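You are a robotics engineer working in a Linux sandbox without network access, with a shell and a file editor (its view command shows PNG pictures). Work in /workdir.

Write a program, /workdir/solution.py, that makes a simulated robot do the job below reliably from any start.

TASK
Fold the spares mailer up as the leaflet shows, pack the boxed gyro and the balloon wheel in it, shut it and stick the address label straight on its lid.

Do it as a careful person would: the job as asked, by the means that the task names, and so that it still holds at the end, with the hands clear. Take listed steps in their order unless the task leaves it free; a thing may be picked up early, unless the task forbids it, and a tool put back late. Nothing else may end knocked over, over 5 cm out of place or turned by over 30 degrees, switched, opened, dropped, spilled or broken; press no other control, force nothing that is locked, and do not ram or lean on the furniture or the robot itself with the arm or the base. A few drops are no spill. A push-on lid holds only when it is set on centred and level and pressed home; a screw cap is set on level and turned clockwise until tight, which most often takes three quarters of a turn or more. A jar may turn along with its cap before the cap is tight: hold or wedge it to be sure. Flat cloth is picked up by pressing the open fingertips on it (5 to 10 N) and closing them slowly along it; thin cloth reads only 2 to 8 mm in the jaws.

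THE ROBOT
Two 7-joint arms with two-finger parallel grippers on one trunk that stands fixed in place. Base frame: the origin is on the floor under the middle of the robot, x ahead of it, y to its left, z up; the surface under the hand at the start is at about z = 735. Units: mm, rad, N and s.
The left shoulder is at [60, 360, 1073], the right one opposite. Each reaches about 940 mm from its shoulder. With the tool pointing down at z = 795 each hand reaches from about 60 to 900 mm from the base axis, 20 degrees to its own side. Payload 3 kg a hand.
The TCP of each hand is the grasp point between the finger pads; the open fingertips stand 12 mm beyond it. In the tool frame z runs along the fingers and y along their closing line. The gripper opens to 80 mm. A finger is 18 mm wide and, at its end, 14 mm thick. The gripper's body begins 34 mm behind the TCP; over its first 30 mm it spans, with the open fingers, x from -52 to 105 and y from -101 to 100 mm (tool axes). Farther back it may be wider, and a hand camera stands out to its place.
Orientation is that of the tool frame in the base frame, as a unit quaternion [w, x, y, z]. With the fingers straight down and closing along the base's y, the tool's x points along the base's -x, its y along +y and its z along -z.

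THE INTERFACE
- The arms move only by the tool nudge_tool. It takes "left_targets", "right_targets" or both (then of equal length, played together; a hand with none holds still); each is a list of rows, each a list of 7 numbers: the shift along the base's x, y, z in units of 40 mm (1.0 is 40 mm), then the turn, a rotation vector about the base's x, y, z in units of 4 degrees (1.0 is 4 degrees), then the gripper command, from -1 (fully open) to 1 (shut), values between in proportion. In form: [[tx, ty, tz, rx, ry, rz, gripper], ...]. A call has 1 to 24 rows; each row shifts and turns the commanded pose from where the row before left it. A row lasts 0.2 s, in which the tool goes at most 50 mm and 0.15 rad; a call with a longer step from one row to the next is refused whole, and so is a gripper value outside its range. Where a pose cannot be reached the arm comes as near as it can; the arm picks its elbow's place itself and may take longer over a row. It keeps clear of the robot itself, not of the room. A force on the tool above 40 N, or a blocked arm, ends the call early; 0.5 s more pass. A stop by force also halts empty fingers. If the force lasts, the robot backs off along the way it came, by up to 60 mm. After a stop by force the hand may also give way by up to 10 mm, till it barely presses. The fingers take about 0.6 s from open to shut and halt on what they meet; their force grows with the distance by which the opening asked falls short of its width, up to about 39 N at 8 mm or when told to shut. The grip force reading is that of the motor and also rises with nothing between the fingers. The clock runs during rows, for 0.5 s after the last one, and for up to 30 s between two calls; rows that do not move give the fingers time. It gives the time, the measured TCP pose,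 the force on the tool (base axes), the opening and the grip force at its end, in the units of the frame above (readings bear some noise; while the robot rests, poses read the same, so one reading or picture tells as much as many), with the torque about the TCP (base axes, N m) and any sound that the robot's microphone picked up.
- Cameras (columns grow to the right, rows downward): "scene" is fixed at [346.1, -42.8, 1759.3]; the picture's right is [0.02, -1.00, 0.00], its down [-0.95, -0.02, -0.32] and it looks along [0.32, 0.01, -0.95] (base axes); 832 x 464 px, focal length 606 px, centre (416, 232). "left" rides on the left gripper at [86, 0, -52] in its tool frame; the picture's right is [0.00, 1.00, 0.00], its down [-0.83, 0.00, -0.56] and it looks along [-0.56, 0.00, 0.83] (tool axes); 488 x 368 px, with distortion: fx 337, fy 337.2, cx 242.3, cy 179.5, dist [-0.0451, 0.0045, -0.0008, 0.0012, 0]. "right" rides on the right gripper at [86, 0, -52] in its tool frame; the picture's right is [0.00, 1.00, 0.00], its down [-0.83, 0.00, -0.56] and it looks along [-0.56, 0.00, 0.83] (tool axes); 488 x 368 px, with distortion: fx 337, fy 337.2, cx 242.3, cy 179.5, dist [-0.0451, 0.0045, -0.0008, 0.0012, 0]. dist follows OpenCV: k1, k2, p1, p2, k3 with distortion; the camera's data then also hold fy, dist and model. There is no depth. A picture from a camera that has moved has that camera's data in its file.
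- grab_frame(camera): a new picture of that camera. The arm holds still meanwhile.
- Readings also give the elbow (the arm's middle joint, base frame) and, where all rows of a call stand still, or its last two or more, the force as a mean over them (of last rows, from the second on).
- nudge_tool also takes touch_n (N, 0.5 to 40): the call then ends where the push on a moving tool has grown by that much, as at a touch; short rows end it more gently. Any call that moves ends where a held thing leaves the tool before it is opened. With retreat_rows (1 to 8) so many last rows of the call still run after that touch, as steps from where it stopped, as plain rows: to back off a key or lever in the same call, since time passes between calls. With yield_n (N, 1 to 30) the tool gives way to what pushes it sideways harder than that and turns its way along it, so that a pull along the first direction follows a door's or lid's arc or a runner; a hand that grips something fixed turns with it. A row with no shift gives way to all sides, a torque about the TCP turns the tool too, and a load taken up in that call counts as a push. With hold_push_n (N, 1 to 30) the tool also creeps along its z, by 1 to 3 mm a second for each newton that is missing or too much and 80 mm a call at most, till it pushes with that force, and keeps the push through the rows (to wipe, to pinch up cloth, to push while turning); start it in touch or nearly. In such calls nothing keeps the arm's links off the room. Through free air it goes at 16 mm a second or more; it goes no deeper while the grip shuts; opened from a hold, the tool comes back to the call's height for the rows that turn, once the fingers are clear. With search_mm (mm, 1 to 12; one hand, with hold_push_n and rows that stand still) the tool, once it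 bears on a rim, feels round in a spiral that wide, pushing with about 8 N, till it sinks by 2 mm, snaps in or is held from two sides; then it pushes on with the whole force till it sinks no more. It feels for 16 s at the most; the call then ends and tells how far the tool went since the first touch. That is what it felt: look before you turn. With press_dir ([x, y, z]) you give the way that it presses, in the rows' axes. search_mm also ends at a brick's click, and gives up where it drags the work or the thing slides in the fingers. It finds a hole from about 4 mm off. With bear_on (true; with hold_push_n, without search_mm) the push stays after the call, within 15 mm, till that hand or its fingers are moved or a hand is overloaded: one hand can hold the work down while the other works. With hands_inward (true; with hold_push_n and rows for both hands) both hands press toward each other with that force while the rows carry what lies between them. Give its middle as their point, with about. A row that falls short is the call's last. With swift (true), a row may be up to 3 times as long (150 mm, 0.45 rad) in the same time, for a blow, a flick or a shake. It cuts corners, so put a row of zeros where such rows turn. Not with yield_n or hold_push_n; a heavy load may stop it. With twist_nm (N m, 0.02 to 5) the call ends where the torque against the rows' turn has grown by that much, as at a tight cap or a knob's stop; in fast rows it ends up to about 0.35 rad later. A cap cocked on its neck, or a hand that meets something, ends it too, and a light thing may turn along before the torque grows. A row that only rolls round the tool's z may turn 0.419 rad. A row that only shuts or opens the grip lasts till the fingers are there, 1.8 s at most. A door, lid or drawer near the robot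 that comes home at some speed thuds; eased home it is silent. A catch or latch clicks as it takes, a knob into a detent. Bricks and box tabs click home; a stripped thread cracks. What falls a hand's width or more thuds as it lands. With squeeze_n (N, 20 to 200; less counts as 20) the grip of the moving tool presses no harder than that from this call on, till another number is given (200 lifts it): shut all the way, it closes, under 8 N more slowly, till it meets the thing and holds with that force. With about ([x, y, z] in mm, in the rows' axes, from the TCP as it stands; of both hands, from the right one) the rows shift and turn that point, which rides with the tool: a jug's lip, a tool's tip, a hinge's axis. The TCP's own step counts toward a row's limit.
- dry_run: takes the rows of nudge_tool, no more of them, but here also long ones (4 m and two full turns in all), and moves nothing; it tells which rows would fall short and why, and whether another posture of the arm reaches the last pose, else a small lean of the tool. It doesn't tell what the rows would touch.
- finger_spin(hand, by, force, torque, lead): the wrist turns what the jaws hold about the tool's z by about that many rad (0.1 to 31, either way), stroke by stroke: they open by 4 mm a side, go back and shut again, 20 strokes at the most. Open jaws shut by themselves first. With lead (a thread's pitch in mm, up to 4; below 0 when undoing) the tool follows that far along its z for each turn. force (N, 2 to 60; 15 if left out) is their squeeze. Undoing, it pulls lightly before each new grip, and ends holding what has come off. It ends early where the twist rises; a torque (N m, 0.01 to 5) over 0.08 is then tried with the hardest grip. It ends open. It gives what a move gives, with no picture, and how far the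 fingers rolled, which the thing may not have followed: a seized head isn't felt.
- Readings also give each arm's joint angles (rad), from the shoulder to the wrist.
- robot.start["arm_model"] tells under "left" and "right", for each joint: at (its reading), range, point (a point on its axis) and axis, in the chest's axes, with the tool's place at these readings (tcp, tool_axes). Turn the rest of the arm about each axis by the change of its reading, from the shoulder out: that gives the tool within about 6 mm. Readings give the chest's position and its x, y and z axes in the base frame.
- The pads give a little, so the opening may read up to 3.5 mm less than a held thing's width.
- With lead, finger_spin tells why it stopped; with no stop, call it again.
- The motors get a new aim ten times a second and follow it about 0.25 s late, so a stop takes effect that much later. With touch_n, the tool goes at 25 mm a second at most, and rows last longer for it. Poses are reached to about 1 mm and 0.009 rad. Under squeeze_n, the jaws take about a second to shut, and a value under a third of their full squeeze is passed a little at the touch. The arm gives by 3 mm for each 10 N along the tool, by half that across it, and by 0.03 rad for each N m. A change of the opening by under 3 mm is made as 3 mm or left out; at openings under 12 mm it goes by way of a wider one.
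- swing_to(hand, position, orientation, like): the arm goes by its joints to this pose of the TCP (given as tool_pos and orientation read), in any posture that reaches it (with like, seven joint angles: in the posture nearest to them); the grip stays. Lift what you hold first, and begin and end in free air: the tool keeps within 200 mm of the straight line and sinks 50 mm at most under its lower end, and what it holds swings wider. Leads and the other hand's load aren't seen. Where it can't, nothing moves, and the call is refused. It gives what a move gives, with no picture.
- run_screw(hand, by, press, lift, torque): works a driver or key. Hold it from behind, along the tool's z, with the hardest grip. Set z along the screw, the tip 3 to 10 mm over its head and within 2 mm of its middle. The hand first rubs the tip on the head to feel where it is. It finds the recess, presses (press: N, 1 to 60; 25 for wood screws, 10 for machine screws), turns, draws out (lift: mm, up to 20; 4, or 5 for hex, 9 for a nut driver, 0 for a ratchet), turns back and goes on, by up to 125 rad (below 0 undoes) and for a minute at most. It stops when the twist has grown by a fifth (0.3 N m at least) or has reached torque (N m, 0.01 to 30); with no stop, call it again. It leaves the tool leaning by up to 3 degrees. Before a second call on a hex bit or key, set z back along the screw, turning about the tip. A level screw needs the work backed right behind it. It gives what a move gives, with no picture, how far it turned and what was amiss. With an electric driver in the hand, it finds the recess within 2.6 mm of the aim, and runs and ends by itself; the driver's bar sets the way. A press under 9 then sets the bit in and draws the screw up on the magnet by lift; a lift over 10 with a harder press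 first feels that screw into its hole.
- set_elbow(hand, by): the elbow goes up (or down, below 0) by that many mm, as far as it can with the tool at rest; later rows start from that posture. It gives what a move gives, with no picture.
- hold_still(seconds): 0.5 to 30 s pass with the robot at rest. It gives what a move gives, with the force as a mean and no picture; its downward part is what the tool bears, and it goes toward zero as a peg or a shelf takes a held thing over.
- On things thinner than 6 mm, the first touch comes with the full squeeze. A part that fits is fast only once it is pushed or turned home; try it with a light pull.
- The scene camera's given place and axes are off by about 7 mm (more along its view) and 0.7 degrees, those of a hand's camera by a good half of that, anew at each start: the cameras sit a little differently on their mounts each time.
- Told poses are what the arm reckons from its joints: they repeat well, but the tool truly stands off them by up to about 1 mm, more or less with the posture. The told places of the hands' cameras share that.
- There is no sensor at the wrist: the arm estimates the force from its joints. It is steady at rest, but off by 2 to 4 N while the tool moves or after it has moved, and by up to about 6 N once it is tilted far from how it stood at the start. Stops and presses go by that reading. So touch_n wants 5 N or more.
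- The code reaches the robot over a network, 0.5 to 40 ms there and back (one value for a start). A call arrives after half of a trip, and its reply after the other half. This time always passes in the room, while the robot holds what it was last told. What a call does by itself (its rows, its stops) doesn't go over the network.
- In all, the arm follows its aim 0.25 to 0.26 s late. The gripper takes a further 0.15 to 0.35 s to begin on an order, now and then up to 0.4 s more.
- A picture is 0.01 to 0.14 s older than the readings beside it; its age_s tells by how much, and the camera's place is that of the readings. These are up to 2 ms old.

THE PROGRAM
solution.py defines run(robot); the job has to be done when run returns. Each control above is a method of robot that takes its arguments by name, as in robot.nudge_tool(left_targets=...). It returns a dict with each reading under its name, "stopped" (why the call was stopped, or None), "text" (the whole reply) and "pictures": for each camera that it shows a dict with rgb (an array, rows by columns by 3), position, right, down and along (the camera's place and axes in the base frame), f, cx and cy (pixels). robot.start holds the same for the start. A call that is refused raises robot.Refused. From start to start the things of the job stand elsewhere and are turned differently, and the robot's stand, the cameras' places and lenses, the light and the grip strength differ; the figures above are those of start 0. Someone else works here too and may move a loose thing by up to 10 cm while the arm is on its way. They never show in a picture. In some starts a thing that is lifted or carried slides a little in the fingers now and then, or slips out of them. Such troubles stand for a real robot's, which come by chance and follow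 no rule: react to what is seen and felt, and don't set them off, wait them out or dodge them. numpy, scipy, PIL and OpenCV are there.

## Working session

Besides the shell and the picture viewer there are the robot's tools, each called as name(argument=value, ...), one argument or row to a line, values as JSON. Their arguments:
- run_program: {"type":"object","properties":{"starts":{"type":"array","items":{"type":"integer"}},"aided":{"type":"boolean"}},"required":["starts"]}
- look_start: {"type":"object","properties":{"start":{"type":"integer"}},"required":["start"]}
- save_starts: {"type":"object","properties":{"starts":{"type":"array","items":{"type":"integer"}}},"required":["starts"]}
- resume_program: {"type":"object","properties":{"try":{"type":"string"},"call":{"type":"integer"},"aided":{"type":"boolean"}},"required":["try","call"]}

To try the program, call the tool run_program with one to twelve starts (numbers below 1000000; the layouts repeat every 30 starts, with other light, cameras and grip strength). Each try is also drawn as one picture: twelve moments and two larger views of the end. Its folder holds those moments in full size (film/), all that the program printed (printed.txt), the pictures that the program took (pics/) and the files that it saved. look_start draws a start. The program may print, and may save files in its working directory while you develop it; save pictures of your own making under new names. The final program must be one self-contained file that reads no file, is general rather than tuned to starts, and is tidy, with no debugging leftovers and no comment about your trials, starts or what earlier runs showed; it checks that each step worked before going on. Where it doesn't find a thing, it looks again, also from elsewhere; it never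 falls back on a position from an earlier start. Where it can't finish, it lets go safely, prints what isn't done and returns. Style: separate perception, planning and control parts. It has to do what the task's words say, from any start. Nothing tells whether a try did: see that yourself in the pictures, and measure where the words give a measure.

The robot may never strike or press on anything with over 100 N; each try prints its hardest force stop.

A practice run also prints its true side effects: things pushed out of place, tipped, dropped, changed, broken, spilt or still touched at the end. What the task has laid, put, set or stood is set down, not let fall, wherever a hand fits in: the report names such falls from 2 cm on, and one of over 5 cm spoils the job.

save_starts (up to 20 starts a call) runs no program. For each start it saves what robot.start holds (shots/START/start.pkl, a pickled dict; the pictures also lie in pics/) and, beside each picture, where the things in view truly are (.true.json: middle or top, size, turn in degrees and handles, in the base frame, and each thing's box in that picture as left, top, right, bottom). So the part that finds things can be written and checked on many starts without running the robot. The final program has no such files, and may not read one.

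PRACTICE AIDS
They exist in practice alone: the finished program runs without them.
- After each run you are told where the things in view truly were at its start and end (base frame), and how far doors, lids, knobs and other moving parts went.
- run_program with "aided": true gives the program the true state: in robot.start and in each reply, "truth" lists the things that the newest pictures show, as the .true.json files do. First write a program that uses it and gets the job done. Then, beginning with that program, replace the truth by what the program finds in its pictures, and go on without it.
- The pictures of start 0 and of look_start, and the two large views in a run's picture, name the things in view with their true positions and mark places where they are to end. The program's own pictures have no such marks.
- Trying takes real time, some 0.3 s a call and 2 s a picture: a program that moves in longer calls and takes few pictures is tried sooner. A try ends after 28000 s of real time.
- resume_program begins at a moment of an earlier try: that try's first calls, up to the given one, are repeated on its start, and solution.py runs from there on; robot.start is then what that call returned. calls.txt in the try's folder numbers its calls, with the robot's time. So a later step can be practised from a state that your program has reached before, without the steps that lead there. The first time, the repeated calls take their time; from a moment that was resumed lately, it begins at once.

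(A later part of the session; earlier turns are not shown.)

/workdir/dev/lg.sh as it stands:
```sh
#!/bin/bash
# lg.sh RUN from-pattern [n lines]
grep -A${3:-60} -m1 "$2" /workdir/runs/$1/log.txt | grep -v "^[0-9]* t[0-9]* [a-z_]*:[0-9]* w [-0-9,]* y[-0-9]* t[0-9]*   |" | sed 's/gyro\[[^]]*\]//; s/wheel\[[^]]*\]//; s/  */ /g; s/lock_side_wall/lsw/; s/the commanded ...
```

View /workdir/tmp/m.png

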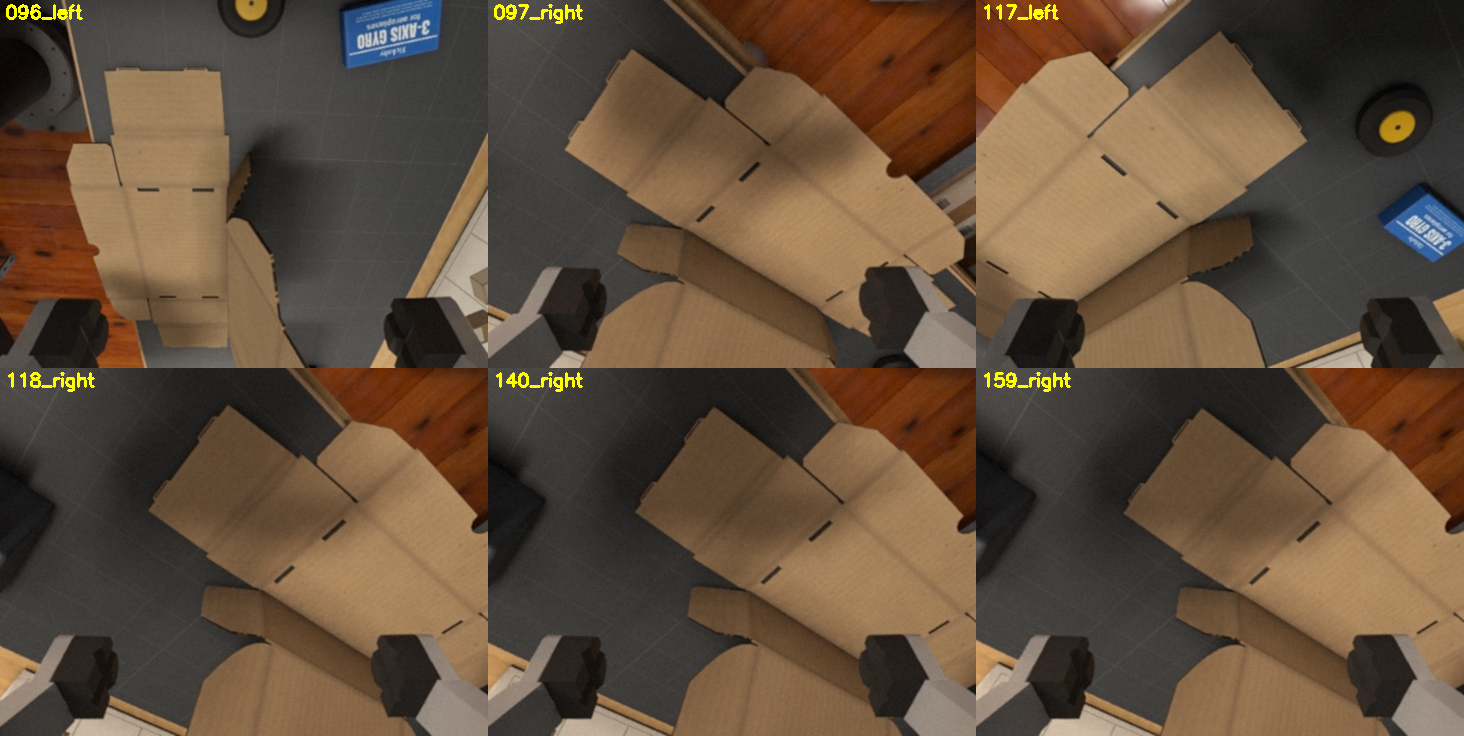

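run_program(
  starts=[6112,112,82,142],
  aided=true,
)

```text
start 6112: the program ran to its end; ended at 185 s after 110 calls; force stops 2, the hardest at 40 N; side effects: none; picture: runs/093_start6112/film.png
truly, at the start (base frame, mm): spares mailer middle [576.0, -51.0, 748.0], turned -94.0 degrees; boxed gyro middle [706.0, 244.0, 755.0], turned -164.0 degrees; spares mailer inside top [580.0, -51.0, 750.0], turned -94.0 degrees; balloon wheel middle [593.0, 257.0, 755.0], turned -117.0 degrees; address label middle [652.0, -355.0, 822.0], turned -89.0 degrees; spares mailer right wall top middle [565.0, -210.0, 748.0], turned to -0.0 degrees (shut 90.0, open 0.0); spares mailer right outer wall middle [567.0, -178.0, 748.0], turned to 0.0 degrees (shut 90.0, open 0.0); spares mailer right inner wall middle [563.0, -242.0, 748.0], turned to -0.0 degrees (shut 90.0, open 0.0); spares mailer right back ear middle [652.0, -176.0, 748.0], turned to 0.0 degrees (shut 90.0, open 0.0); spares mailer right front ear middle [484.0, -164.0, 748.0], turned to -0.0 degrees (shut 90.0, open 0.0); label feeder middle [690.0, -354.0, 784.0], turned -89.0 degrees; spares mailer right lid wing middle [738.0, -170.0, 748.0], turned to 0.0 degrees (shut 90.0, open 0.0); spares mailer back wall middle [661.0, -56.0, 748.0], turned to -0.0 degrees (shut 90.0, open 0.0); spares mailer left inner wall middle [589.0, 141.0, 748.0], turned to -0.0 degrees (shut 90.0, open 0.0); spares mailer front wall middle [491.0, -45.0, 748.0], turned to 0.0 degrees (shut 90.0, open 0.0); spares mailer left wall top middle [587.0, 109.0, 748.0], turned to -0.0 degrees (shut 90.0, open 0.0)
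truly, at the end (base frame, mm): spares mailer middle [539.0, -13.0, 748.0], turned -87.0 degrees; boxed gyro middle [706.0, 244.0, 755.0], turned -164.0 degrees; spares mailer inside top [543.0, -12.0, 750.0], turned -87.0 degrees; balloon wheel middle [593.0, 257.0, 755.0], turned -117.0 degrees; address label middle [652.0, -355.0, 822.0], turned -89.0 degrees; spares mailer left lid wing middle [621.0, 100.0, 856.0], turned to 1.4 degrees (shut 90.0, open 0.0); spares mailer right lid wing middle [633.0, -116.0, 856.0], turned to 0.0 degrees (shut 90.0, open 0.0); spares mailer tuck flap middle [665.0, -6.0, 925.0], turned to -1.3 degrees (shut 90.0, open 0.0); spares mailer lid middle [627.0, -8.0, 855.0], turned to -22.4 degrees (shut 90.0, open 0.0); spares mailer left front ear middle [459.0, 103.0, 770.0], turned to 0.0 degrees (shut 90.0, open 0.0); spares mailer right front ear middle [472.0, -136.0, 770.0], turned to 0.0 degrees (shut 90.0, open 0.0); spares mailer front wall middle [465.0, -16.0, 771.0], turned to 52.3 degrees (shut 90.0, open 0.0); spares mailer left back ear middle [603.0, 108.0, 775.0], turned to -26.9 degrees (shut 90.0, open 0.0); spares mailer left wall top middle [531.0, 147.0, 749.0], turned to 0.3 degrees (shut 90.0, open 0.0); spares mailer left inner wall middle [529.0, 179.0, 749.0], turned to 0.0 degrees (shut 90.0, open 0.0); spares mailer left outer wall middle [532.0, 115.0, 749.0], turned to 0.0 degrees (shut 90.0, open 0.0)
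truly, parts that move: spares mailer right wall top turns from 90 (shut) to 0 (open) degrees: -0 at the start, -0.1 to -0 on the way, -0.1 at the end; spares mailer right outer wall turns from 90 (shut) to 0 (open) degrees: 0 at the start, 0 to 0.1 on the way, -0 at the end; spares mailer right inner wall turns from 90 (shut) to 0 (open) degrees: -0 at the start, -0 to 0.1 on the way, 0.1 at the end; spares mailer right back ear turns from 90 (shut) to 0 (open) degrees: 0 at the start, -32.5 to 0.1 on the way, -32.5 at the end; spares mailer right front ear turns from 90 (shut) to 0 (open) degrees: -0 at the start, -0 to -0 on the way, 0 at the end; spares mailer right lid wing turns from 90 (shut) to 0 (open) degrees: 0 at the start, 0 to 0 on the way, 0 at the end; spares mailer back wall turns from 90 (shut) to 0 (open) degrees: -0 at the start, -0 to 155.1 on the way, 85.3 at the end; spares mailer left inner wall turns from 90 (shut) to 0 (open) degrees: -0 at the start, -0 to 0.1 on the way, 0 at the end
Stopped while taking it in the left hand: dev stop.
Not done: taking it in the left hand, folding the right ears, locking the right wall, taking it in the right hand, folding the left ears, locking the left wall, letting go of the tray, packing the gyro, packing the wheel, creasing the left wing, creasing the right wing, bending the tuck flap, shutting the lid, peeling the label, sticking the label on

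start 112: the program ran to its end; ended at 157 s after 91 calls; force stops 0; side effects: none; picture: runs/093_start112/film.png
truly, at the start (base frame, mm): spares mailer middle [576.0, -51.0, 748.0], turned -94.0 degrees; boxed gyro middle [706.0, 244.0, 755.0], turned -164.0 degrees; spares mailer inside top [580.0, -51.0, 750.0], turned -94.0 degrees; balloon wheel middle [593.0, 257.0, 755.0], turned -117.0 degrees; address label middle [652.0, -355.0, 822.0], turned -89.0 degrees; label feeder middle [690.0, -354.0, 784.0], turned -89.0 degrees; spares mailer right inner wall middle [563.0, -242.0, 748.0], turned to -0.0 degrees (shut 90.0, open 0.0); spares mailer right wall top middle [565.0, -210.0, 748.0], turned to -0.0 degrees (shut 90.0, open 0.0); spares mailer left inner wall middle [589.0, 141.0, 748.0], turned to -0.0 degrees (shut 90.0, open 0.0); spares mailer right back ear middle [652.0, -176.0, 748.0], turned to 0.0 degrees (shut 90.0, open 0.0); spares mailer right outer wall middle [567.0, -178.0, 748.0], turned to 0.0 degrees (shut 90.0, open 0.0); spares mailer left wall top middle [587.0, 109.0, 748.0], turned to -0.0 degrees (shut 90.0, open 0.0); spares mailer right lid wing middle [738.0, -170.0, 748.0], turned to 0.0 degrees (shut 90.0, open 0.0); spares mailer left outer wall middle [584.0, 77.0, 748.0], turned to 0.0 degrees (shut 90.0, open 0.0); spares mailer left back ear middle [668.0, 63.0, 748.0], turned to 0.0 degrees (shut 90.0, open 0.0); spares mailer right front ear middle [484.0, -164.0, 748.0], turned to -0.0 degrees (shut 90.0, open 0.0)
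truly, at the end (base frame, mm): spares mailer middle [537.0, -12.0, 748.0], turned -87.0 degrees; boxed gyro middle [706.0, 244.0, 755.0], turned -164.0 degrees; spares mailer inside top [541.0, -12.0, 750.0], turned -87.0 degrees; balloon wheel middle [593.0, 257.0, 755.0], turned -117.0 degrees; address label middle [652.0, -355.0, 822.0], turned -89.0 degrees; spares mailer left lid wing middle [621.0, 101.0, 855.0], turned to 1.4 degrees (shut 90.0, open 0.0); spares mailer right lid wing middle [632.0, -116.0, 855.0], turned to 0.0 degrees (shut 90.0, open 0.0); spares mailer tuck flap middle [665.0, -6.0, 924.0], turned to -1.3 degrees (shut 90.0, open 0.0); spares mailer lid middle [626.0, -8.0, 854.0], turned to -23.2 degrees (shut 90.0, open 0.0); spares mailer right front ear middle [470.0, -135.0, 770.0], turned to 0.0 degrees (shut 90.0, open 0.0); spares mailer front wall middle [464.0, -16.0, 771.0], turned to 52.6 degrees (shut 90.0, open 0.0); spares mailer left front ear middle [458.0, 104.0, 770.0], turned to 0.0 degrees (shut 90.0, open 0.0); spares mailer left back ear middle [601.0, 109.0, 775.0], turned to -25.8 degrees (shut 90.0, open 0.0); spares mailer left wall top middle [529.0, 148.0, 749.0], turned to 0.2 degrees (shut 90.0, open 0.0); spares mailer left inner wall middle [528.0, 179.0, 749.0], turned to 0.1 degrees (shut 90.0, open 0.0); spares mailer left outer wall middle [531.0, 115.0, 749.0], turned to 0.0 degrees (shut 90.0, open 0.0)
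truly, parts that move: spares mailer right inner wall turns from 90 (shut) to 0 (open) degrees: -0 at the start, -0 to 0.1 on the way, 0 at the end; spares mailer right wall top turns from 90 (shut) to 0 (open) degrees: -0 at the start, -0 to -0 on the way, -0 at the end; spares mailer left inner wall turns from 90 (shut) to 0 (open) degrees: -0 at the start, -0 to 0.1 on the way, 0.1 at the end; spares mailer right back ear turns from 90 (shut) to 0 (open) degrees: 0 at the start, -32.9 to 0.1 on the way, -32.8 at the end; spares mailer right outer wall turns from 90 (shut) to 0 (open) degrees: 0 at the start, 0 to 0.1 on the way, 0 at the end; spares mailer left wall top turns from 90 (shut) to 0 (open) degrees: -0 at the start, -0.1 to 0.2 on the way, 0.2 at the end; spares mailer right lid wing turns from 90 (shut) to 0 (open) degrees: 0 at the start, 0 to 0 on the way, 0 at the end; spares mailer left outer wall turns from 90 (shut) to 0 (open) degrees: 0 at the start, 0 to 0.6 on the way, 0 at the end
Stopped while taking it in the left hand: dev stop.
Not done: taking it in the left hand, folding the right ears, locking the right wall, taking it in the right hand, folding the left ears, locking the left wall, letting go of the tray, packing the gyro, packing the wheel, creasing the left wing, creasing the right wing, bending the tuck flap, shutting the lid, peeling the label, sticking the label on

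start 82: the program ran to its end; ended at 157 s after 91 calls; force stops 1, the hardest at 40 N; side effects: none; picture: runs/093_start82/film.png
truly, at the start (base frame, mm): spares mailer middle [576.0, -51.0, 748.0], turned -94.0 degrees; boxed gyro middle [706.0, 244.0, 755.0], turned -164.0 degrees; spares mailer inside top [580.0, -51.0, 750.0], turned -94.0 degrees; balloon wheel middle [593.0, 257.0, 755.0], turned -117.0 degrees; address label middle [652.0, -355.0, 822.0], turned -89.0 degrees; label feeder middle [690.0, -354.0, 784.0], turned -89.0 degrees; spares mailer right inner wall middle [563.0, -242.0, 748.0], turned to -0.0 degrees (shut 90.0, open 0.0); spares mailer right wall top middle [565.0, -210.0, 748.0], turned to -0.0 degrees (shut 90.0, open 0.0); spares mailer right outer wall middle [567.0, -178.0, 748.0], turned to 0.0 degrees (shut 90.0, open 0.0); spares mailer right back ear middle [652.0, -176.0, 748.0], turned to 0.0 degrees (shut 90.0, open 0.0); spares mailer right front ear middle [484.0, -164.0, 748.0], turned to -0.0 degrees (shut 90.0, open 0.0); spares mailer right lid wing middle [738.0, -170.0, 748.0], turned to 0.0 degrees (shut 90.0, open 0.0); spares mailer back wall middle [661.0, -56.0, 748.0], turned to -0.0 degrees (shut 90.0, open 0.0); spares mailer front wall middle [491.0, -45.0, 748.0], turned to 0.0 degrees (shut 90.0, open 0.0); spares mailer lid middle [745.0, -62.0, 748.0], turned to 0.0 degrees (shut 90.0, open 0.0); spares mailer left inner wall middle [589.0, 141.0, 748.0], turned to -0.0 degrees (shut 90.0, open 0.0)
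truly, at the end (base frame, mm): spares mailer middle [538.0, -12.0, 748.0], turned -87.0 degrees; boxed gyro middle [706.0, 244.0, 755.0], turned -164.0 degrees; spares mailer inside top [542.0, -11.0, 750.0], turned -87.0 degrees; balloon wheel middle [593.0, 257.0, 755.0], turned -117.0 degrees; address label middle [652.0, -355.0, 822.0], turned -89.0 degrees; spares mailer left lid wing middle [621.0, 101.0, 855.0], turned to 1.4 degrees (shut 90.0, open 0.0); spares mailer right lid wing middle [633.0, -115.0, 855.0], turned to 0.0 degrees (shut 90.0, open 0.0); spares mailer tuck flap middle [666.0, -5.0, 925.0], turned to -1.3 degrees (shut 90.0, open 0.0); spares mailer lid middle [627.0, -7.0, 854.0], turned to -22.7 degrees (shut 90.0, open 0.0); spares mailer right front ear middle [472.0, -135.0, 770.0], turned to 0.0 degrees (shut 90.0, open 0.0); spares mailer left front ear middle [459.0, 104.0, 770.0], turned to 0.0 degrees (shut 90.0, open 0.0); spares mailer front wall middle [464.0, -16.0, 771.0], turned to 52.2 degrees (shut 90.0, open 0.0); spares mailer left back ear middle [602.0, 110.0, 775.0], turned to -25.1 degrees (shut 90.0, open 0.0); spares mailer left wall top middle [530.0, 148.0, 749.0], turned to 0.2 degrees (shut 90.0, open 0.0); spares mailer left inner wall middle [528.0, 180.0, 749.0], turned to 0.1 degrees (shut 90.0, open 0.0); spares mailer left outer wall middle [532.0, 116.0, 749.0], turned to 0.0 degrees (shut 90.0, open 0.0)
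truly, parts that move: spares mailer right inner wall turns from 90 (shut) to 0 (open) degrees: -0 at the start, -0 to 0.1 on the way, 0.1 at the end; spares mailer right wall top turns from 90 (shut) to 0 (open) degrees: -0 at the start, -0 to -0 on the way, -0 at the end; spares mailer right outer wall turns from 90 (shut) to 0 (open) degrees: 0 at the start, 0 to 0.1 on the way, 0 at the end; spares mailer right back ear turns from 90 (shut) to 0 (open) degrees: 0 at the start, -31.9 to 0.1 on the way, -31.9 at the end; spares mailer right front ear turns from 90 (shut) to 0 (open) degrees: -0 at the start, -0 to -0 on the way, 0 at the end; spares mailer right lid wing turns from 90 (shut) to 0 (open) degrees: 0 at the start, 0 to 0 on the way, 0 at the end; spares mailer back wall turns from 90 (shut) to 0 (open) degrees: -0 at the start, -0 to 154.9 on the way, 84.1 at the end; spares mailer front wall turns from 90 (shut) to 0 (open) degrees: 0 at the start, 0 to 91.4 on the way, 52.2 at the end
Stopped while taking it in the left hand: dev stop.
Not done: taking it in the left hand, folding the right ears, locking the right wall, taking it in the right hand, folding the left ears, locking the left wall, letting go of the tray, packing the gyro, packing the wheel, creasing the left wing, creasing the right wing, bending the tuck flap, shutting the lid, peeling the label, sticking the label on

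start 142: the program ran to its end; ended at 187 s after 110 calls; force stops 0; side effects: none; picture: runs/093_start142/film.png
truly, at the start (base frame, mm): spares mailer middle [576.0, -51.0, 748.0], turned -94.0 degrees; boxed gyro middle [706.0, 244.0, 755.0], turned -164.0 degrees; spares mailer inside top [580.0, -51.0, 750.0], turned -94.0 degrees; balloon wheel middle [593.0, 257.0, 755.0], turned -117.0 degrees; address label middle [652.0, -355.0, 822.0], turned -89.0 degrees; spares mailer right outer wall middle [567.0, -178.0, 748.0], turned to 0.0 degrees (shut 90.0, open 0.0); spares mailer right wall top middle [565.0, -210.0, 748.0], turned to -0.0 degrees (shut 90.0, open 0.0); spares mailer left inner wall middle [589.0, 141.0, 748.0], turned to -0.0 degrees (shut 90.0, open 0.0); spares mailer right inner wall middle [563.0, -242.0, 748.0], turned to -0.0 degrees (shut 90.0, open 0.0); spares mailer right front ear middle [484.0, -164.0, 748.0], turned to -0.0 degrees (shut 90.0, open 0.0); spares mailer right back ear middle [652.0, -176.0, 748.0], turned to 0.0 degrees (shut 90.0, open 0.0); spares mailer left wall top middle [587.0, 109.0, 748.0], turned to -0.0 degrees (shut 90.0, open 0.0); spares mailer front wall middle [491.0, -45.0, 748.0], turned to 0.0 degrees (shut 90.0, open 0.0); spares mailer left outer wall middle [584.0, 77.0, 748.0], turned to 0.0 degrees (shut 90.0, open 0.0); spares mailer left front ear middle [500.0, 75.0, 748.0], turned to -0.0 degrees (shut 90.0, open 0.0); spares mailer back wall middle [661.0, -56.0, 748.0], turned to -0.0 degrees (shut 90.0, open 0.0)
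truly, at the end (base frame, mm): spares mailer middle [537.0, -11.0, 748.0], turned -87.0 degrees; boxed gyro middle [706.0, 244.0, 755.0], turned -164.0 degrees; spares mailer inside top [541.0, -11.0, 750.0], turned -87.0 degrees; balloon wheel middle [593.0, 257.0, 755.0], turned -117.0 degrees; address label middle [652.0, -355.0, 822.0], turned -89.0 degrees; spares mailer left lid wing middle [618.0, 102.0, 856.0], turned to 1.3 degrees (shut 90.0, open 0.0); spares mailer tuck flap middle [662.0, -4.0, 926.0], turned to -1.3 degrees (shut 90.0, open 0.0); spares mailer right lid wing middle [631.0, -114.0, 856.0], turned to 0.0 degrees (shut 90.0, open 0.0); spares mailer lid middle [624.0, -6.0, 855.0], turned to -22.2 degrees (shut 90.0, open 0.0); spares mailer left front ear middle [457.0, 104.0, 770.0], turned to 0.0 degrees (shut 90.0, open 0.0); spares mailer right front ear middle [471.0, -135.0, 770.0], turned to 0.0 degrees (shut 90.0, open 0.0); spares mailer front wall middle [463.0, -15.0, 771.0], turned to 52.3 degrees (shut 90.0, open 0.0); spares mailer left back ear middle [600.0, 110.0, 775.0], turned to -25.9 degrees (shut 90.0, open 0.0); spares mailer left wall top middle [528.0, 149.0, 749.0], turned to 0.3 degrees (shut 90.0, open 0.0); spares mailer left inner wall middle [526.0, 180.0, 749.0], turned to 0.0 degrees (shut 90.0, open 0.0); spares mailer left outer wall middle [530.0, 116.0, 748.0], turned to 0.0 degrees (shut 90.0, open 0.0)
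truly, parts that move: spares mailer right outer wall turns from 90 (shut) to 0 (open) degrees: 0 at the start, 0 to 0.1 on the way, 0 at the end; spares mailer right wall top turns from 90 (shut) to 0 (open) degrees: -0 at the start, -0 to -0 on the way, -0 at the end; spares mailer left inner wall turns from 90 (shut) to 0 (open) degrees: -0 at the start, -0 to -0 on the way, 0 at the end; spares mailer right inner wall turns from 90 (shut) to 0 (open) degrees: -0 at the start, -0 to -0 on the way, 0 at the end; spares mailer right front ear turns from 90 (shut) to 0 (open) degrees: -0 at the start, -0 to -0 on the way, 0 at the end; spares mailer right back ear turns from 90 (shut) to 0 (open) degrees: 0 at the start, -32.8 to 0.1 on the way, -32.7 at the end; spares mailer left wall top turns from 90 (shut) to 0 (open) degrees: -0 at the start, -0.1 to 0.3 on the way, 0.3 at the end; spares mailer front wall turns from 90 (shut) to 0 (open) degrees: 0 at the start, 0 to 91.5 on the way, 52.3 at the end
Stopped while taking it in the left hand: dev stop.
Not done: taking it in the left hand, folding the right ears, locking the right wall, taking it in the right hand, folding the left ears, locking the left wall, letting go of the tray, packing the gyro, packing the wheel, creasing the left wing, creasing the right wing, bending the tuck flap, shutting the lid, peeling the label, sticking the label on
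```

```bash
cd /workdir && for s in 6112 142 82; do echo "### $s"; dev/lg.sh 093_start$s "== raising the front wall" 24 200; done; echo; dev/lg.sh 093_start6112 "== placing" 75 130 | awk 'NR%2==0'; cat dev/hooks.py | head -70
```

```text
### 6112
== raising the front wall after call 76
77 t133 raise_front_wall:6 lr 529,-19,748 y3 t0 | l[0,-1,0] w79 s10 r[1,0,2] w44 s53 
78 t135 raise_front_wall:7 l 529,-19,748 y3 t0 | l[-5,3,16] w79 s10 r[1,0,2] w44 
79 t136 raise_front_wall:8 l 529,-19,748 y3 t0 | l[-8,5,26] w79 s10 r[1,0,2] w44 
80 t137 raise_front_wall:11 r 529,-19,748 y3 t0 | l[-8,5,26] w79 r[1,1,1] w44 s54 
81 t142 raise_front_wall:11 r 533,-20,748 y4 t0 | l[-3,0,22] w79 r[0,0,0] w44 s62 
82 t143 raise_front_wall:11 r 533,-20,748 y4 t0 | l[-2,0,22] w79 r[0,0,0] w16 s62 
83 t144 raise_front_wall:12 l 533,-20,748 y4 t0 | l[-2,-2,16] w79 s11 r[0,0,0] w16 
84 t145 raise_front_wall:13 r 533,-20,748 y4 t0 | l[-2,-1,16] w79 r[0,0,0] w0 s62 
85 t148 raise_front_wall:14 l 533,-20,749 y4 t0 | l[0,0,0] w79 s5 r[0,0,0] w0 
86 t150 raise_front_wall:19 r 533,-20,749 y4 t0 | l[0,0,0] w79 r[0,0,2] w40 s62 
87 t151 raise_front_wall:19 r 533,-20,749 y4 t0 | l[0,0,0] w79 r[1,-1,-1] w40 s61 
88 t153 raise_front_wall:19 r 533,-20,749 y4 t0 | l[0,0,0] w79 r[1,0,-2] w40 s61 
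89 t154 raise_front_wall:19 r 533,-20,749 y4 t0 | l[0,0,0] w79 r[1,1,1] w80 s62 
90 t156 raise_front_wall:21 lr 533,-20,749 y4 t0 | l[0,-1,-1] w79 s1 r[-1,-1,0] w80 s55 
 FIT mailer [92, 93] err [-1.1 0. -0.1] sup 0.67 n205 x=531.9 y=-20.0 yaw=3.9 front=3.3 lid=-26.3
94 t160 raise_front_wall:6 lr 533,-20,749 y4 t0 | l[-1,0,1] w79 s16 r[1,0,2] w44 s50 
95 t162 raise_front_wall:7 l 533,-20,748 y4 t0 | l[-5,5,17] w79 s15 r[0,0,2] w44 
96 t164 raise_front_wall:8 l 533,-20,748 y4 t0 | l[-7,6,25] w79 s15 r[0,0,1] w44 
97 t164 raise_front_wall:8 l 533,-20,748 y4 t0 | l[-8,7,28] w79 s15 r[0,0,2] w44 
98 t165 raise_front_wall:11 r 533,-20,748 y4 t0 | l[-8,7,28] w79 r[1,0,2] w44 s51 
99 t169 raise_front_wall:11 r 539,-21,748 y6 t0 F=64 | l[-1,2,24] w79 r[-2,-1,2] w44 s59 
100 t171 raise_front_wall:11 r 539,-21,748 y6 t0 F=78 | l[0,2,24] w79 r[-2,0,2] w16 s59 
101 t172 raise_front_wall:12 l 539,-21,748 y6 t0 | l[2,-1,17] w79 s15 r[-2,0,2] w16 
### 142
== raising the front wall after call 74
75 t133 raise_front_wall:6 lr 530,-20,748 y3 t0 | l[-1,1,-1] w80 s11 r[-1,-1,0] w44 s53 
76 t135 raise_front_wall:7 l 530,-20,748 y3 t0 | l[-5,3,16] w80 s11 r[-1,-1,0] w44 
77 t136 raise_front_wall:8 l 530,-20,748 y3 t0 | l[-8,6,25] w80 s12 r[0,-2,0] w44 
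78 t137 raise_front_wall:8 l 530,-20,748 y3 t0 | l[-9,6,28] w80 s12 r[1,-2,0] w44 
79 t138 raise_front_wall:11 r 530,-20,748 y3 t0 | l[-9,6,28] w80 r[0,-1,0] w44 s54 
80 t142 raise_front_wall:11 r 533,-21,748 y4 t0 | l[-5,4,27] w80 r[1,-1,0] w44 s62 
81 t144 raise_front_wall:11 r 533,-21,748 y4 t0 | l[-5,3,27] w80 r[1,0,-1] w16 s62 
82 t145 raise_front_wall:12 l 533,-21,748 y4 t0 | l[-2,2,17] w80 s11 r[1,0,-1] w16 
83 t146 raise_front_wall:12 l 533,-21,748 y4 t0 | l[-1,1,15] w80 s11 r[1,0,-1] w16 
84 t147 raise_front_wall:13 r 533,-21,748 y4 t0 | l[-1,1,15] w80 r[1,0,-1] w0 s62 
85 t149 raise_front_wall:14 l 533,-21,748 y4 t0 | l[-1,1,1] w80 s5 r[0,0,-2] w0 
86 t150 raise_front_wall:19 r 533,-21,748 y4 t0 | l[-2,1,1] w80 r[1,-1,0] w40 s62 
87 t152 raise_front_wall:19 r 533,-21,748 y4 t0 | l[-2,1,1] w80 r[2,-1,-2] w40 s61 
88 t153 raise_front_wall:19 r 533,-21,748 y4 t0 | l[-2,1,2] w80 r[1,0,-1] w40 s61 
89 t154 raise_front_wall:19 r 533,-21,748 y4 t0 | l[-2,1,1] w80 r[1,1,0] w80 s62 
90 t157 raise_front_wall:21 lr 533,-21,748 y4 t0 | l[-1,0,-2] w80 s1 r[0,-1,1] w80 s55 
 FIT mailer [92, 93] err [-2. 0.9 -0.6] sup 0.59 n208 x=531.0 y=-20.1 yaw=3.4 front=-1.2 lid=-26.6
94 t162 raise_front_wall:6 lr 533,-21,748 y4 t0 | l[-3,0,2] w80 s15 r[0,0,1] w44 s49 
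95 t164 raise_front_wall:7 l 533,-21,748 y4 t0 | l[-5,2,16] w80 s16 r[0,0,0] w44 
96 t165 raise_front_wall:8 l 533,-21,748 y4 t0 | l[-8,4,24] w80 s16 r[0,0,0] w44 
97 t166 raise_front_wall:8 l 533,-21,748 y4 t0 | l[-10,5,29] w80 s16 r[0,0,0] w44 
98 t167 raise_front_wall:11 r 533,-21,748 y4 t0 | l[-10,4,29] w80 r[1,0,1] w44 s51 
99 t171 raise_front_wall:11 r 538,-21,748 y5 t0 F=64 | l[-4,2,27] w80 r[-6,-3,5] w45 s58 
### 82
== raising the front wall after call 75
76 t133 raise_front_wall:6 lr 530,-20,748 y4 t0 | l[1,0,2] w80 s11 r[1,0,1] w44 s53 
77 t135 raise_front_wall:7 l 531,-20,748 y4 t0 | l[-5,3,16] w80 s11 r[1,0,1] w44 
78 t136 raise_front_wall:8 l 531,-20,748 y4 t0 | l[-8,5,25] w80 s11 r[1,0,1] w44 
79 t137 raise_front_wall:11 r 531,-20,748 y4 t0 | l[-8,5,26] w80 r[1,0,1] w44 s54 
80 t141 raise_front_wall:11 r 536,-21,748 y5 t0 F=63 | l[1,2,22] w80 r[-5,-2,5] w45 s62 
81 t143 raise_front_wall:11 r 536,-21,748 y5 t0 F=76 | l[1,2,22] w80 r[-5,0,2] w16 s62 
82 t144 raise_front_wall:12 l 536,-21,748 y5 t0 | l[4,-1,14] w80 s11 r[-5,0,2] w16 
83 t145 raise_front_wall:13 r 534,-21,748 y5 t0 F=89 | l[2,-1,14] w80 r[0,3,0] w3 s62 
84 t147 raise_front_wall:14 l 535,-23,748 y3 t0 B=87 | l[2,0,0] w80 s5 r[-2,0,3] w3 
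85 t148 raise_front_wall:17 r 527,-13,749 y1 t0 | l[1,0,1] w80 r[0,0,2] w3 s61 
86 t149 raise_front_wall:17 r 527,-13,748 y1 t0 F=91 | l[1,0,1] w80 r[0,-2,9] w3 s61 
87 t150 raise_front_wall:17 r 527,-13,748 y1 t0 | l[1,0,0] w80 r[-1,-2,14] w3 s62 
88 t151 give_up:4 l 527,-13,748 y1 t0 | l[1,0,1] w80 s5 r[-1,-3,14] w3 
89 t153 give_up:5 l 527,-13,748 y1 t0 | l[0,0,1] w80 s-5 r[-1,-3,14] w3 
90 t154 give_up:4 r 538,-11,750 y3 t2 B=85 F=54 | l[1,0,0] w80 r[0,0,1] w43 s62 
91 t157 give_up:5 r 538,-12,748 y3 t0 F=52 | l[1,-2,-1] w80 r[0,0,-1] w43 s62 
END {'B': 84.9, 'F': 52.2, 'lid': -22.8, 'LBe': -24.3, 'RBe': -31.9} [([91.8, 313.9, 1395.0], [-0.227, -0.136, 0.679, 2.389, 0.117, 0.859, -0.267]), ([286.8, -515.9, 1248.0], [-0.901, 1.023, 1.726, 2.

17 t17 place_blank:6 r 576,-51,748 y-4 t0 | l[0,1,0] w80 r[0,-1,1] w0 s0 q6=0.27 
19 t20 place_blank:6 r 576,-49,748 y-4 t0 | l[0,1,0] w80 r[0,-5,3] w0 s0 q6=0.26 
21 t24 place_blank:6 r 587,-13,748 y-7 t0 | l[0,1,0] w80 r[0,-4,3] w0 s0 q6=0.27 
23 t27 place_blank:11 lr 587,-12,748 y-7 t0 | l[0,-1,-1] w80 s3 r[1,-2,-1] w80 s0 
27 t33 place_blank:10 lr 587,-12,748 y-7 t0 | l[-1,0,-1] w0 s-5 r[1,-1,0] w0 s-4 
32 t37 place_blank:10 lr 587,-12,748 y-7 t0 | l[-1,-1,-1] w0 s-5 r[2,0,2] w0 s-4 
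34 t43 place_blank:10 lr 526,-16,748 y0 t0 | l[1,0,0] w0 s-5 r[1,0,0] w0 s-3 
36 t48 place_blank:11 lr 526,-16,748 y0 t0 | l[0,0,-1] w80 s1 r[2,0,0] w80 s1 
== raising the back wall after call 39
41 t55 raise_back_wall:2 r 526,-16,748 y0 t0 | l[0,-1,0] w80 r[2,-1,-1] w80 s38 
43 t61 raise_back_wall:5 lr 526,-16,748 y0 t0 | l[1,-2,-1] w0 s30 r[1,0,2] w0 s39 
45 t65 raise_back_wall:7 l 526,-16,749 y0 t0 | l[-1,0,10] w0 s30 r[1,0,0] w0 
47 t66 raise_back_wall:8 l 526,-16,749 y0 t0 | l[-5,2,22] w0 s30 r[1,0,0] w0 
49 t72 raise_back_wall:9 r 574,-19,803 y3 t75 B=75 | l[1,-2,20] w0 r[-1,0,1] w0 s67 
52 t80 raise_back_wall:11 r 553,-20,793 y3 t52 B=52 F=1 | l[1,-1,20] w0 r[2,0,1] w0 s59 
54 t86 raise_back_wall:13 r 530,-19,748 y3 t0 B=48 | l[0,1,-1] w79 r[1,0,0] w0 s64 
 FIT mailer [57, 58] err [-1.4 0.5 0.1] sup 0.58 n173 x=528.6 y=-18.5 yaw=3.1 back=46.6 lid=1.3
59 t90 crease_back_wall:5 r 530,-19,748 y3 t0 | l[0,0,0] w79 r[1,0,0] w80 s59 
61 t95 crease_back_wall:7 r 530,-19,748 y3 t0 | l[0,-1,-1] w79 r[0,-5,23] w80 s52 
63 t100 crease_back_wall:10 l 530,-19,748 y3 t0 B=129 lid=-11 | l[6,5,6] w79 s25 r[0,-4,23] w80 
65 t103 crease_back_wall:13 l 530,-19,748 y3 t0 B=147 LBe=-27 lid=-34 | l[5,9,25] w79 s25 r[0,-4,22] w80 
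67 t106 crease_back_wall:13 l 530,-19,748 y3 t0 B=152 LBe=-45 lid=-41 | l[3,8,26] w79 s25 r[0,-5,22] w80 
69 t117 crease_back_wall:15 w 530,-19,748 y3 t0 LBe=-59 lid=-47 | l[2,6,22] w79 r[0,-5,22] w80 
71 t121 crease_back_wall:16 l 530,-19,748 y3 t0 B=90 RBe=-32 | l[-1,-1,-1] w79 s26 r[0,-5,23] w80 
73 t127 crease_back_wall:17 r 529,-19,748 y3 t0 | l[0,-1,0] w79 r[1,1,0] w80 s58 
== raising the front wall after call 76
78 t135 raise_front_wall:7 l 529,-19,748 y3 t0 | l[-5,3,16] w79 s10 r[1,0,2] w44 
80 t137 raise_front_wall:11 r 529,-19,748 y3 t0 | l[-8,5,26] w79 r[1,1,1] w44 s54 
82 t143 raise_front_wall:11 r 533,-20,748 y4 t0 | l[-2,0,22] w79 r[0,0,0] w16 s62 
84 t145 raise_front_wall:13 r 533,-20,748 y4 t0 | l[-2,-1,16] w79 r[0,0,0] w0 s62 
86 t150 raise_front_wall:19 r 533,-20,749 y4 t0 | l[0,0,0] w79 r[0,0,2] w40 s62 
88 t153 raise_front_wall:19 r 533,-20,749 y4 t0 | l[0,0,0] w79 r[1,0,-2] w40 s61 
90 t156 raise_front_wall:21 lr 533,-20,749 y4 t0 | l[0,-1,-1] w79 s1 r[-1,-1,0] w80 s55 
94 t160 raise_front_wall:6 lr 533,-20,749 y4 t0 | l[-1,0,1] w79 s16 r[1,0,2] w44 s50 


# ---- dev hooks (practice only)
import pickle,base64,sys,traceback,time
np.set_printoptions(precision=1,suppress=True,linewidth=200)
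_SH={'front wall':'F','back wall':'B','lid':'lid','left front ear':'LFe','right front ear':'RFe','left back ear':'LBe','right back ear':'RBe','left outer wall':'Lo','left wall top':'Lt','left inner wall':'Li','right outer wall':'Ro','right wall top':'Rt','right inner wall':'Ri','left lid wing':'Lw','right lid wing':'Rw','tuck flap':'T'}
_D=dict(n=0,T={},log=[],pics=[],fits=[],states={},ang={},calls=[])
_KN=('clock','chest position','chest axes','')
def _log(*a): _D['log'].append(' '.join(str(x) for x in a))
def _where():
    f=sys._getframe(2); out=[]
    while f:
        if isinstance(f.f_locals.get('self'),Job) and f.f_code.co_name!='<lambda>' and f.f_code.co_name[0] not in '<_': out.append('%s:%d'%(f.f_code.co_name,f.f_lineno-f.f_code.co_firstlineno))
        f=f.f_back
    return out[-1] if out else '-'
def _truth(r):
    for t in r.get('truth',[]): _D['T'][t['name']]=t
    return {t['name']:t for t in r.get('truth',[])}
def _start(r): return r.start if 'arm_model' in r.start else {**_RESUME['start'],**r.start}
class _Robot:
    def __init__(s,r): s.r=r; s.L={h:Linkage(_start(r),h) for h in HANDS}; s.start=_start(r); s.Refused=r.Refused; _truth(r.start)
    def __getattr__(s,n):
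        def f(**k):
            r=getattr(s.r,n)(**k); _D['n']+=1; T=_truth(r)
            if n=='grab_frame': r['pictures'][k['camera']]['n']=_D['n']; return r
            if 'clock' not in r: return r
            m=T.get('spares mailer'); ang={_SH.get(x[14:],x[14:]):t['now'] for x,t in sorted(T.items()) if 'now' in t}
            ch=' '.join('%s=%.0f'%(a,v) for a,v in ang.items() if abs(v-_D['ang'].get(a,0))>1.5)
            for a,v in ang.items():
                if abs(v-_D['ang'].get(a,0))>1.5: _D['ang'][a]=v
            it=' '.join('%s%s'%(x[-5:],[int(c) for c in T[x]['centre']]+[int(T[x]['yaw']+90),T[x]['tilt']]) for x in ('boxed gyro','balloon wheel','address label') if x in T and _D.get(x)!=(T[x]['centre'],T[x]['yaw']) and not _D.update({x:(T[x]['centre'],T[x]['yaw'])}))
            hs=[h for h in HANDS if h+'_targets' in k or k.get('hand')==h]
            _log('%d t%.0f %s %s'%(_D['n'],r['clock'],_where(),''.join(h[0] for h in hs) or 'w'),('%d,%d,%d y%g t%g'%(*m['centre'],m['yaw']+90,m['tilt'])) if m else '-',ch,it,'|',
                 ' '.join('%s%s w%.0f'%(h[0],str(np.round(r[h+'_wrist_force']).astype(int).tolist()).replace(' ',''),r[h+'_gripper_width'])+(' s%.0f'%s.L[h].forward(r[h+'_joint angles'])[1] if h in hs else '')+(' q6=%.2f'%r[h+'_joint angles'][5] if r[h+'_joint angles'][5]<0.35 else '') for h in HANDS),' '.join(l for l in r.get('text','').split('\n') if l.split(':')[0] not in _KN and not l.startswith(('left','right','stop','tru')))[:120],('STOP '+r['stopped'][:110]) if r['stopped'] else '')
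            _D['last']=r; _D['calls'].append(dict(n=_D['n'],name=n,args=k,where=_where(),stopped=r['stopped'],**{x:r[x] for x in r if x.startswith(('left_','right_'))}))
            return r
        return f
_vi=View.__init__
def _vinit(s,name,shot,mounts): _vi(s,name,shot,mounts); s.n=shot.get('n',0)
View.__init__=_vinit
_fi=Fit.__init__
def _finit(s,shape,guess,spread,views,reach=12.0,cameras=()):
    _fi(s,shape,guess,spread,views,reach,cameras)
    t=_D['T'].get({'mailer':'spares mailer'}.get(getattr(shape,'name',''),getattr(shape,'name','')))
    err=np.array([s.state['x']-t['centre'][0],s.state['y']-t['centre'][1],(s.state['yaw']-t['yaw'])%180-90]) if t and 'x' in s.state else None
    if not any(f.name=="<listcomp>" or "refits" in (f.line or "") for f in traceback.extract_stack()[-3:-1]): _log('   FIT',getattr(shape,'name',''),[v.n for v in views],'err',err,'sup %.2f n%d'%(s.support(),len(s.names)),' '.join('%s=%.1f'%(k,s.state[k]) for k in spread))
    _D['fits'].append(dict(n=_D['n'],shape=getattr(shape,'name',''),guess=dict(guess),spread=dict(spread),views=[(v.n,v.name) for v in views],reach=reach,state=dict(s.state),mounts={k:v.copy() for k,v in views[0].mounts.items()},truth=dict(_D['T'])))
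Fit.__init__=_finit
_find=find
def find(shape,views,area,z=0.0):
    st,sc=search(shape,views,area,z); r=_find(shape,views,area,z); t=_D['T'].get(shape.name)
    _log('   FIND',shape.name,[v.n for v in views],'score %.2f'%sc,'none' if r is None else '')
    if r is None and z==CARD and t and all(lo<c<hi for (lo,hi),c in zip(area,t['centre'])): _log('   MISSED IN BOX')
    return r
_fa=folded_in
def folded_in(state,flap,views):
    r=_fa(state,flap,views); _log('   FLAP',flap,r); return r
def _tab(hand):
    T=_D['T']; g=lambda n:([t['now'] for k,t in T.items() if k.endswith(hand+' '+n)]+[0])[0]
    o,t,i=g('outer wall'),g('wall top'),g('inner wall')
    v=98+58.5*cos(o)+7*cos(o+t)+60*cos(o+t+i); z=58.5*sin(o)+7*sin(o+t)+60*sin(o+t+i)
    return 'o%.1f t%.1f i%.1f tab v%.2f z%.2f'%(o,t,i,v,z)
_wt=Arms.wait
def _wait(s,t):
    _wt(s,t); f=sys._getframe(1)
    if f.f_code.co_name=='press':
        h=f.f_locals['hand']; plan=f.f_back.f_locals['plan']; pose=s.reached(h); q=_D['last']
        _,v,z=plan.frame.local(pose.position+pose.axes@(0,0,-PALM))
        _log('   PALM',h,_tab(h),'palm v%.1f z%.1f'%(abs(v),z),'w%.1f ff%.1f fz%.0f'%(pose.opening,q[h+'_finger_force'],q[h+'_wrist_force'][2]),'clicks',s.clicks)
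Arms.wait=_wait
```

```bash
cd /workdir && grep -H STOP runs/093_*/log.txt | sed 's/  */ /g' | cut -c1-330; echo; grep -l "raise_front_wall" runs/0[6-9]*/log.txt | while read f; do n=$(grep -c "raise_front_wall:6 " $f); a=$(grep -m1 "raise_front_wall:6 " $f | awk '{print $5,$6}'); b=$(grep "raise_front_wall:11 " $f | sed -n 2p | awk '{print $5,$6,$8}'); st=$(grep -m1 "raise_front_wall:17 " $f | awk '{print $5,$6}');  e=$(grep -B12 -m1 "== raising the front" $f | grep "FIT" | tail -1 | sed 's/.*err//; s/sup.*//'); echo "$(echo $f | cut -d/ -f2) n=$n $a -> $b st $st err $e"; done | tail -50
```

```text
runs/093_start6112/log.txt:18 t18 place_blank:6 r 576,-51,748 y-4 t0 | l[0,1,0] w80 r[1,-1,0] w10 s0 q6=0.25 STOP stopped in row 5 (right hand): the force on the tool passed its limit at 40 N (the readings are from after the
runs/093_start6112/log.txt:20 t22 place_blank:6 r 581,-32,748 y-5 t0 | l[0,1,0] w80 r[0,-2,0] w0 s0 q6=0.26 STOP stopped in row 5 (right hand): the force on the tool passed its limit at 40 N (the readings are from after the
runs/093_start82/log.txt:19 t21 place_blank:6 r 580,-36,749 y-5 t0 | l[1,-1,0] w80 r[-1,0,1] w10 s1 q6=0.26 STOP stopped in row 3 (right hand): the force on the tool passed its limit at 40 N (the readings are from after the

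067_start9 n=1 540,77,748 y3 ->  st  err 
072_start10 n=3 535,-22,748 y2 -> 568,-24,749 y3 B=84 st 554,-24,753 y3 err 
072_start11 n=3 534,-55,748 y4 -> 569,-59,750 y4 F=71 st 553,-57,753 y4 err 
072_start12 n=3 528,-78,748 y4 -> 560,-82,749 y4 B=82 st 546,-80,753 y4 err 
072_start13 n=3 534,-58,748 y3 -> 569,-59,749 y5 F=75 st 555,-59,752 y4 err 
072_start14 n=1 531,-53,748 y2 ->  st  err 
072_start2 n=2 534,-24,748 y2 -> 571,-26,750 y4 F=71 st 554,-26,753 y3 err 
072_start26 n=3 536,52,748 y4 -> 563,50,749 y5 F=74 st 550,50,753 y5 err 
072_start4 n=1 540,-123,748 y3 ->  st  err 
072_start5 n=3 538,22,748 y3 -> 572,22,749 y5 B=84 st 556,22,753 y4 err 
072_start6 n=2 538,-121,748 y2 -> 558,-123,750 y3 B=87 st 542,-122,749 y3 err 
072_start7 n=3 525,-118,748 y3 -> 557,-122,750 y3 B=82 st 543,-120,753 y3 err 
072_start8 n=3 539,-48,748 y2 -> 571,-50,750 y4 B=82 st 559,-49,753 y4 err 
073_start4 n=1 539,-122,748 y2 -> 544,-123,748 y4 F=66 st 538,-121,749 y0 err 
073_start6 n=1 538,-123,748 y3 -> 543,-125,748 y4 F=63 st 537,-122,749 y0 err 
073_start7 n=1 527,-118,748 y3 -> 531,-120,748 y4 F=66 st 524,-118,749 y1 err 
078_start15 n=1 585,-15,748 y4 -> 590,-16,748 y5 F=65 st 581,-13,749 y1 err 
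078_start16 n=1 531,-79,748 y3 -> 537,-80,748 y4 F=63 st 527,-80,749 y1 err 
078_start17 n=1 525,23,748 y4 -> 531,23,748 y5 F=64 st 524,25,748 y1 err 
078_start18 n=1 577,14,748 y4 -> 582,13,748 y5 F=64 st 575,14,748 y1 err 
078_start20 n=1 530,-33,748 y2 -> 536,-33,748 y4 F=64 st 530,-34,748 y0 err 
078_start21 n=1 538,-72,748 y2 -> 543,-73,748 y4 F=64 st 536,-71,749 y0 err 
078_start23 n=1 536,-42,748 y2 -> 541,-43,748 y3 F=65 st 534,-41,749 y-1 err 
078_start24 n=1 530,26,748 y3 -> 535,26,748 y5 F=65 st 528,26,749 y1 err 
079_start0 n=1 586,-10,748 y3 -> 588,-10,748 y3 | st 586,-10,749 y0 err  [ 1.6  0.6 -0.1] 
079_start11 n=1 533,-55,748 y4 -> 539,-56,748 y5 F=64 st 531,-56,748 y1 err  [ 0.3  1.3 -0.7] 
079_start12 n=1 529,-78,748 y4 -> 533,-79,748 y5 F=66 st 526,-77,749 y0 err  [-0.2  0.1 -0.4] 
079_start13 n=1 534,-57,748 y3 -> 540,-58,748 y4 F=65 st 533,-57,749 y1 err  [-0.5 -0.7 -0.7] 
079_start25 n=1 533,26,748 y4 -> 538,25,748 y5 F=65 st 529,26,749 y1 err  [-0.3 -0.6 -0.6] 
079_start26 n=1 535,54,748 y3 -> 540,54,748 y4 F=63 st 534,52,749 y1 err  [-0.5 -0.3 -0.1] 
079_start27 n=1 540,28,748 y3 -> 545,27,748 y4 F=67 st 539,28,749 y0 err  [-0.4 -1.6 -0.4] 
079_start29 n=1 538,-23,748 y2 -> 543,-23,748 y3 F=65 st 538,-22,749 y0 err  [-0.5 -0.1  0. ] 
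079_start4 n=1 538,-122,748 y2 -> 544,-124,748 y4 F=66 st 538,-123,749 y0 err  [ 0.1 -0.8  0.4] 
079_start5 n=1 534,22,748 y2 -> 539,21,748 y4 F=64 st 534,22,749 y0 err  [0.5 0.1 0.5] 
079_start6 n=1 539,-122,748 y2 -> 545,-123,748 y3 F=64 st 538,-123,749 y0 err  [-1.2 -1.2 -0.1] 
079_start7 n=1 527,-118,748 y3 -> 531,-119,748 y4 F=67 st 525,-116,749 y1 err  [-0.8 -0.3  0.2] 
080_start31 n=1 535,-66,748 y2 -> 539,-68,748 y4 F=67 st 532,-58,749 y0 err  [ 0.5 -0.1  0.2] 
080_start32 n=1 535,-26,748 y2 -> 539,-27,748 y3 F=67 st 533,-25,749 y-1 err  [ 0.   0.9 -0.1] 
080_start38 n=1 540,-48,748 y3 -> 545,-49,748 y4 F=64 st 539,-48,749 y0 err  [-1.  -1.2 -0.7] 
080_start39 n=1 539,79,748 y2 -> 544,79,748 y3 F=65 st 537,77,749 y0 err  [-1.1  0.1  0.5] 
080_start40 n=1 536,-25,748 y3 -> 542,-26,748 y4 F=65 st 534,-24,749 y0 err  [-0.   0.2 -0.7] 
080_start44 n=1 534,-55,748 y3 -> 539,-56,748 y4 F=66 st 532,-55,749 y-1 err  [ 1.1 -0.6 -0.6] 
080_start49 n=1 532,92,748 y3 -> 537,92,748 y4 F=64 st 529,94,749 y0 err  [-0.8 -0.9 -0. ] 
080_start58 n=1 534,-8,748 y3 -> 539,-9,748 y4 F=64 st 530,-7,749 y0 err  [ 0.2  1.2 -0.3] 
083_start105 n=1 585,-14,748 y3 -> 591,-15,748 y4 F=64 st 581,-14,749 y1 err  [ 0.2  0.5 -0.1] 
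083_start135 n=1 583,-14,748 y3 -> 590,-15,748 y5 F=63 st 580,-14,749 y0 err  [-0.5 -0.4  0.1] 
093_start112 n=1 529,-17,748 y3 -> 535,-18,748 y4 F=62 st 527,-14,749 y1 err  [-0.7  0.9 -0.7] 
093_start142 n=2 530,-20,748 y3 -> 533,-21,748 y4 | st 526,-13,749 y1 err  [-1.9  1.  -0.4] 
093_start6112 n=2 529,-19,748 y3 -> 533,-20,748 y4 | st 527,-14,749 y1 err  [-1.2  0.3 -0.3] 
093_start82 n=1 530,-20,748 y4 -> 536,-21,748 y5 F=63 st 527,-13,749 y1 err  [-0.1  0.7 -0.9] 
```

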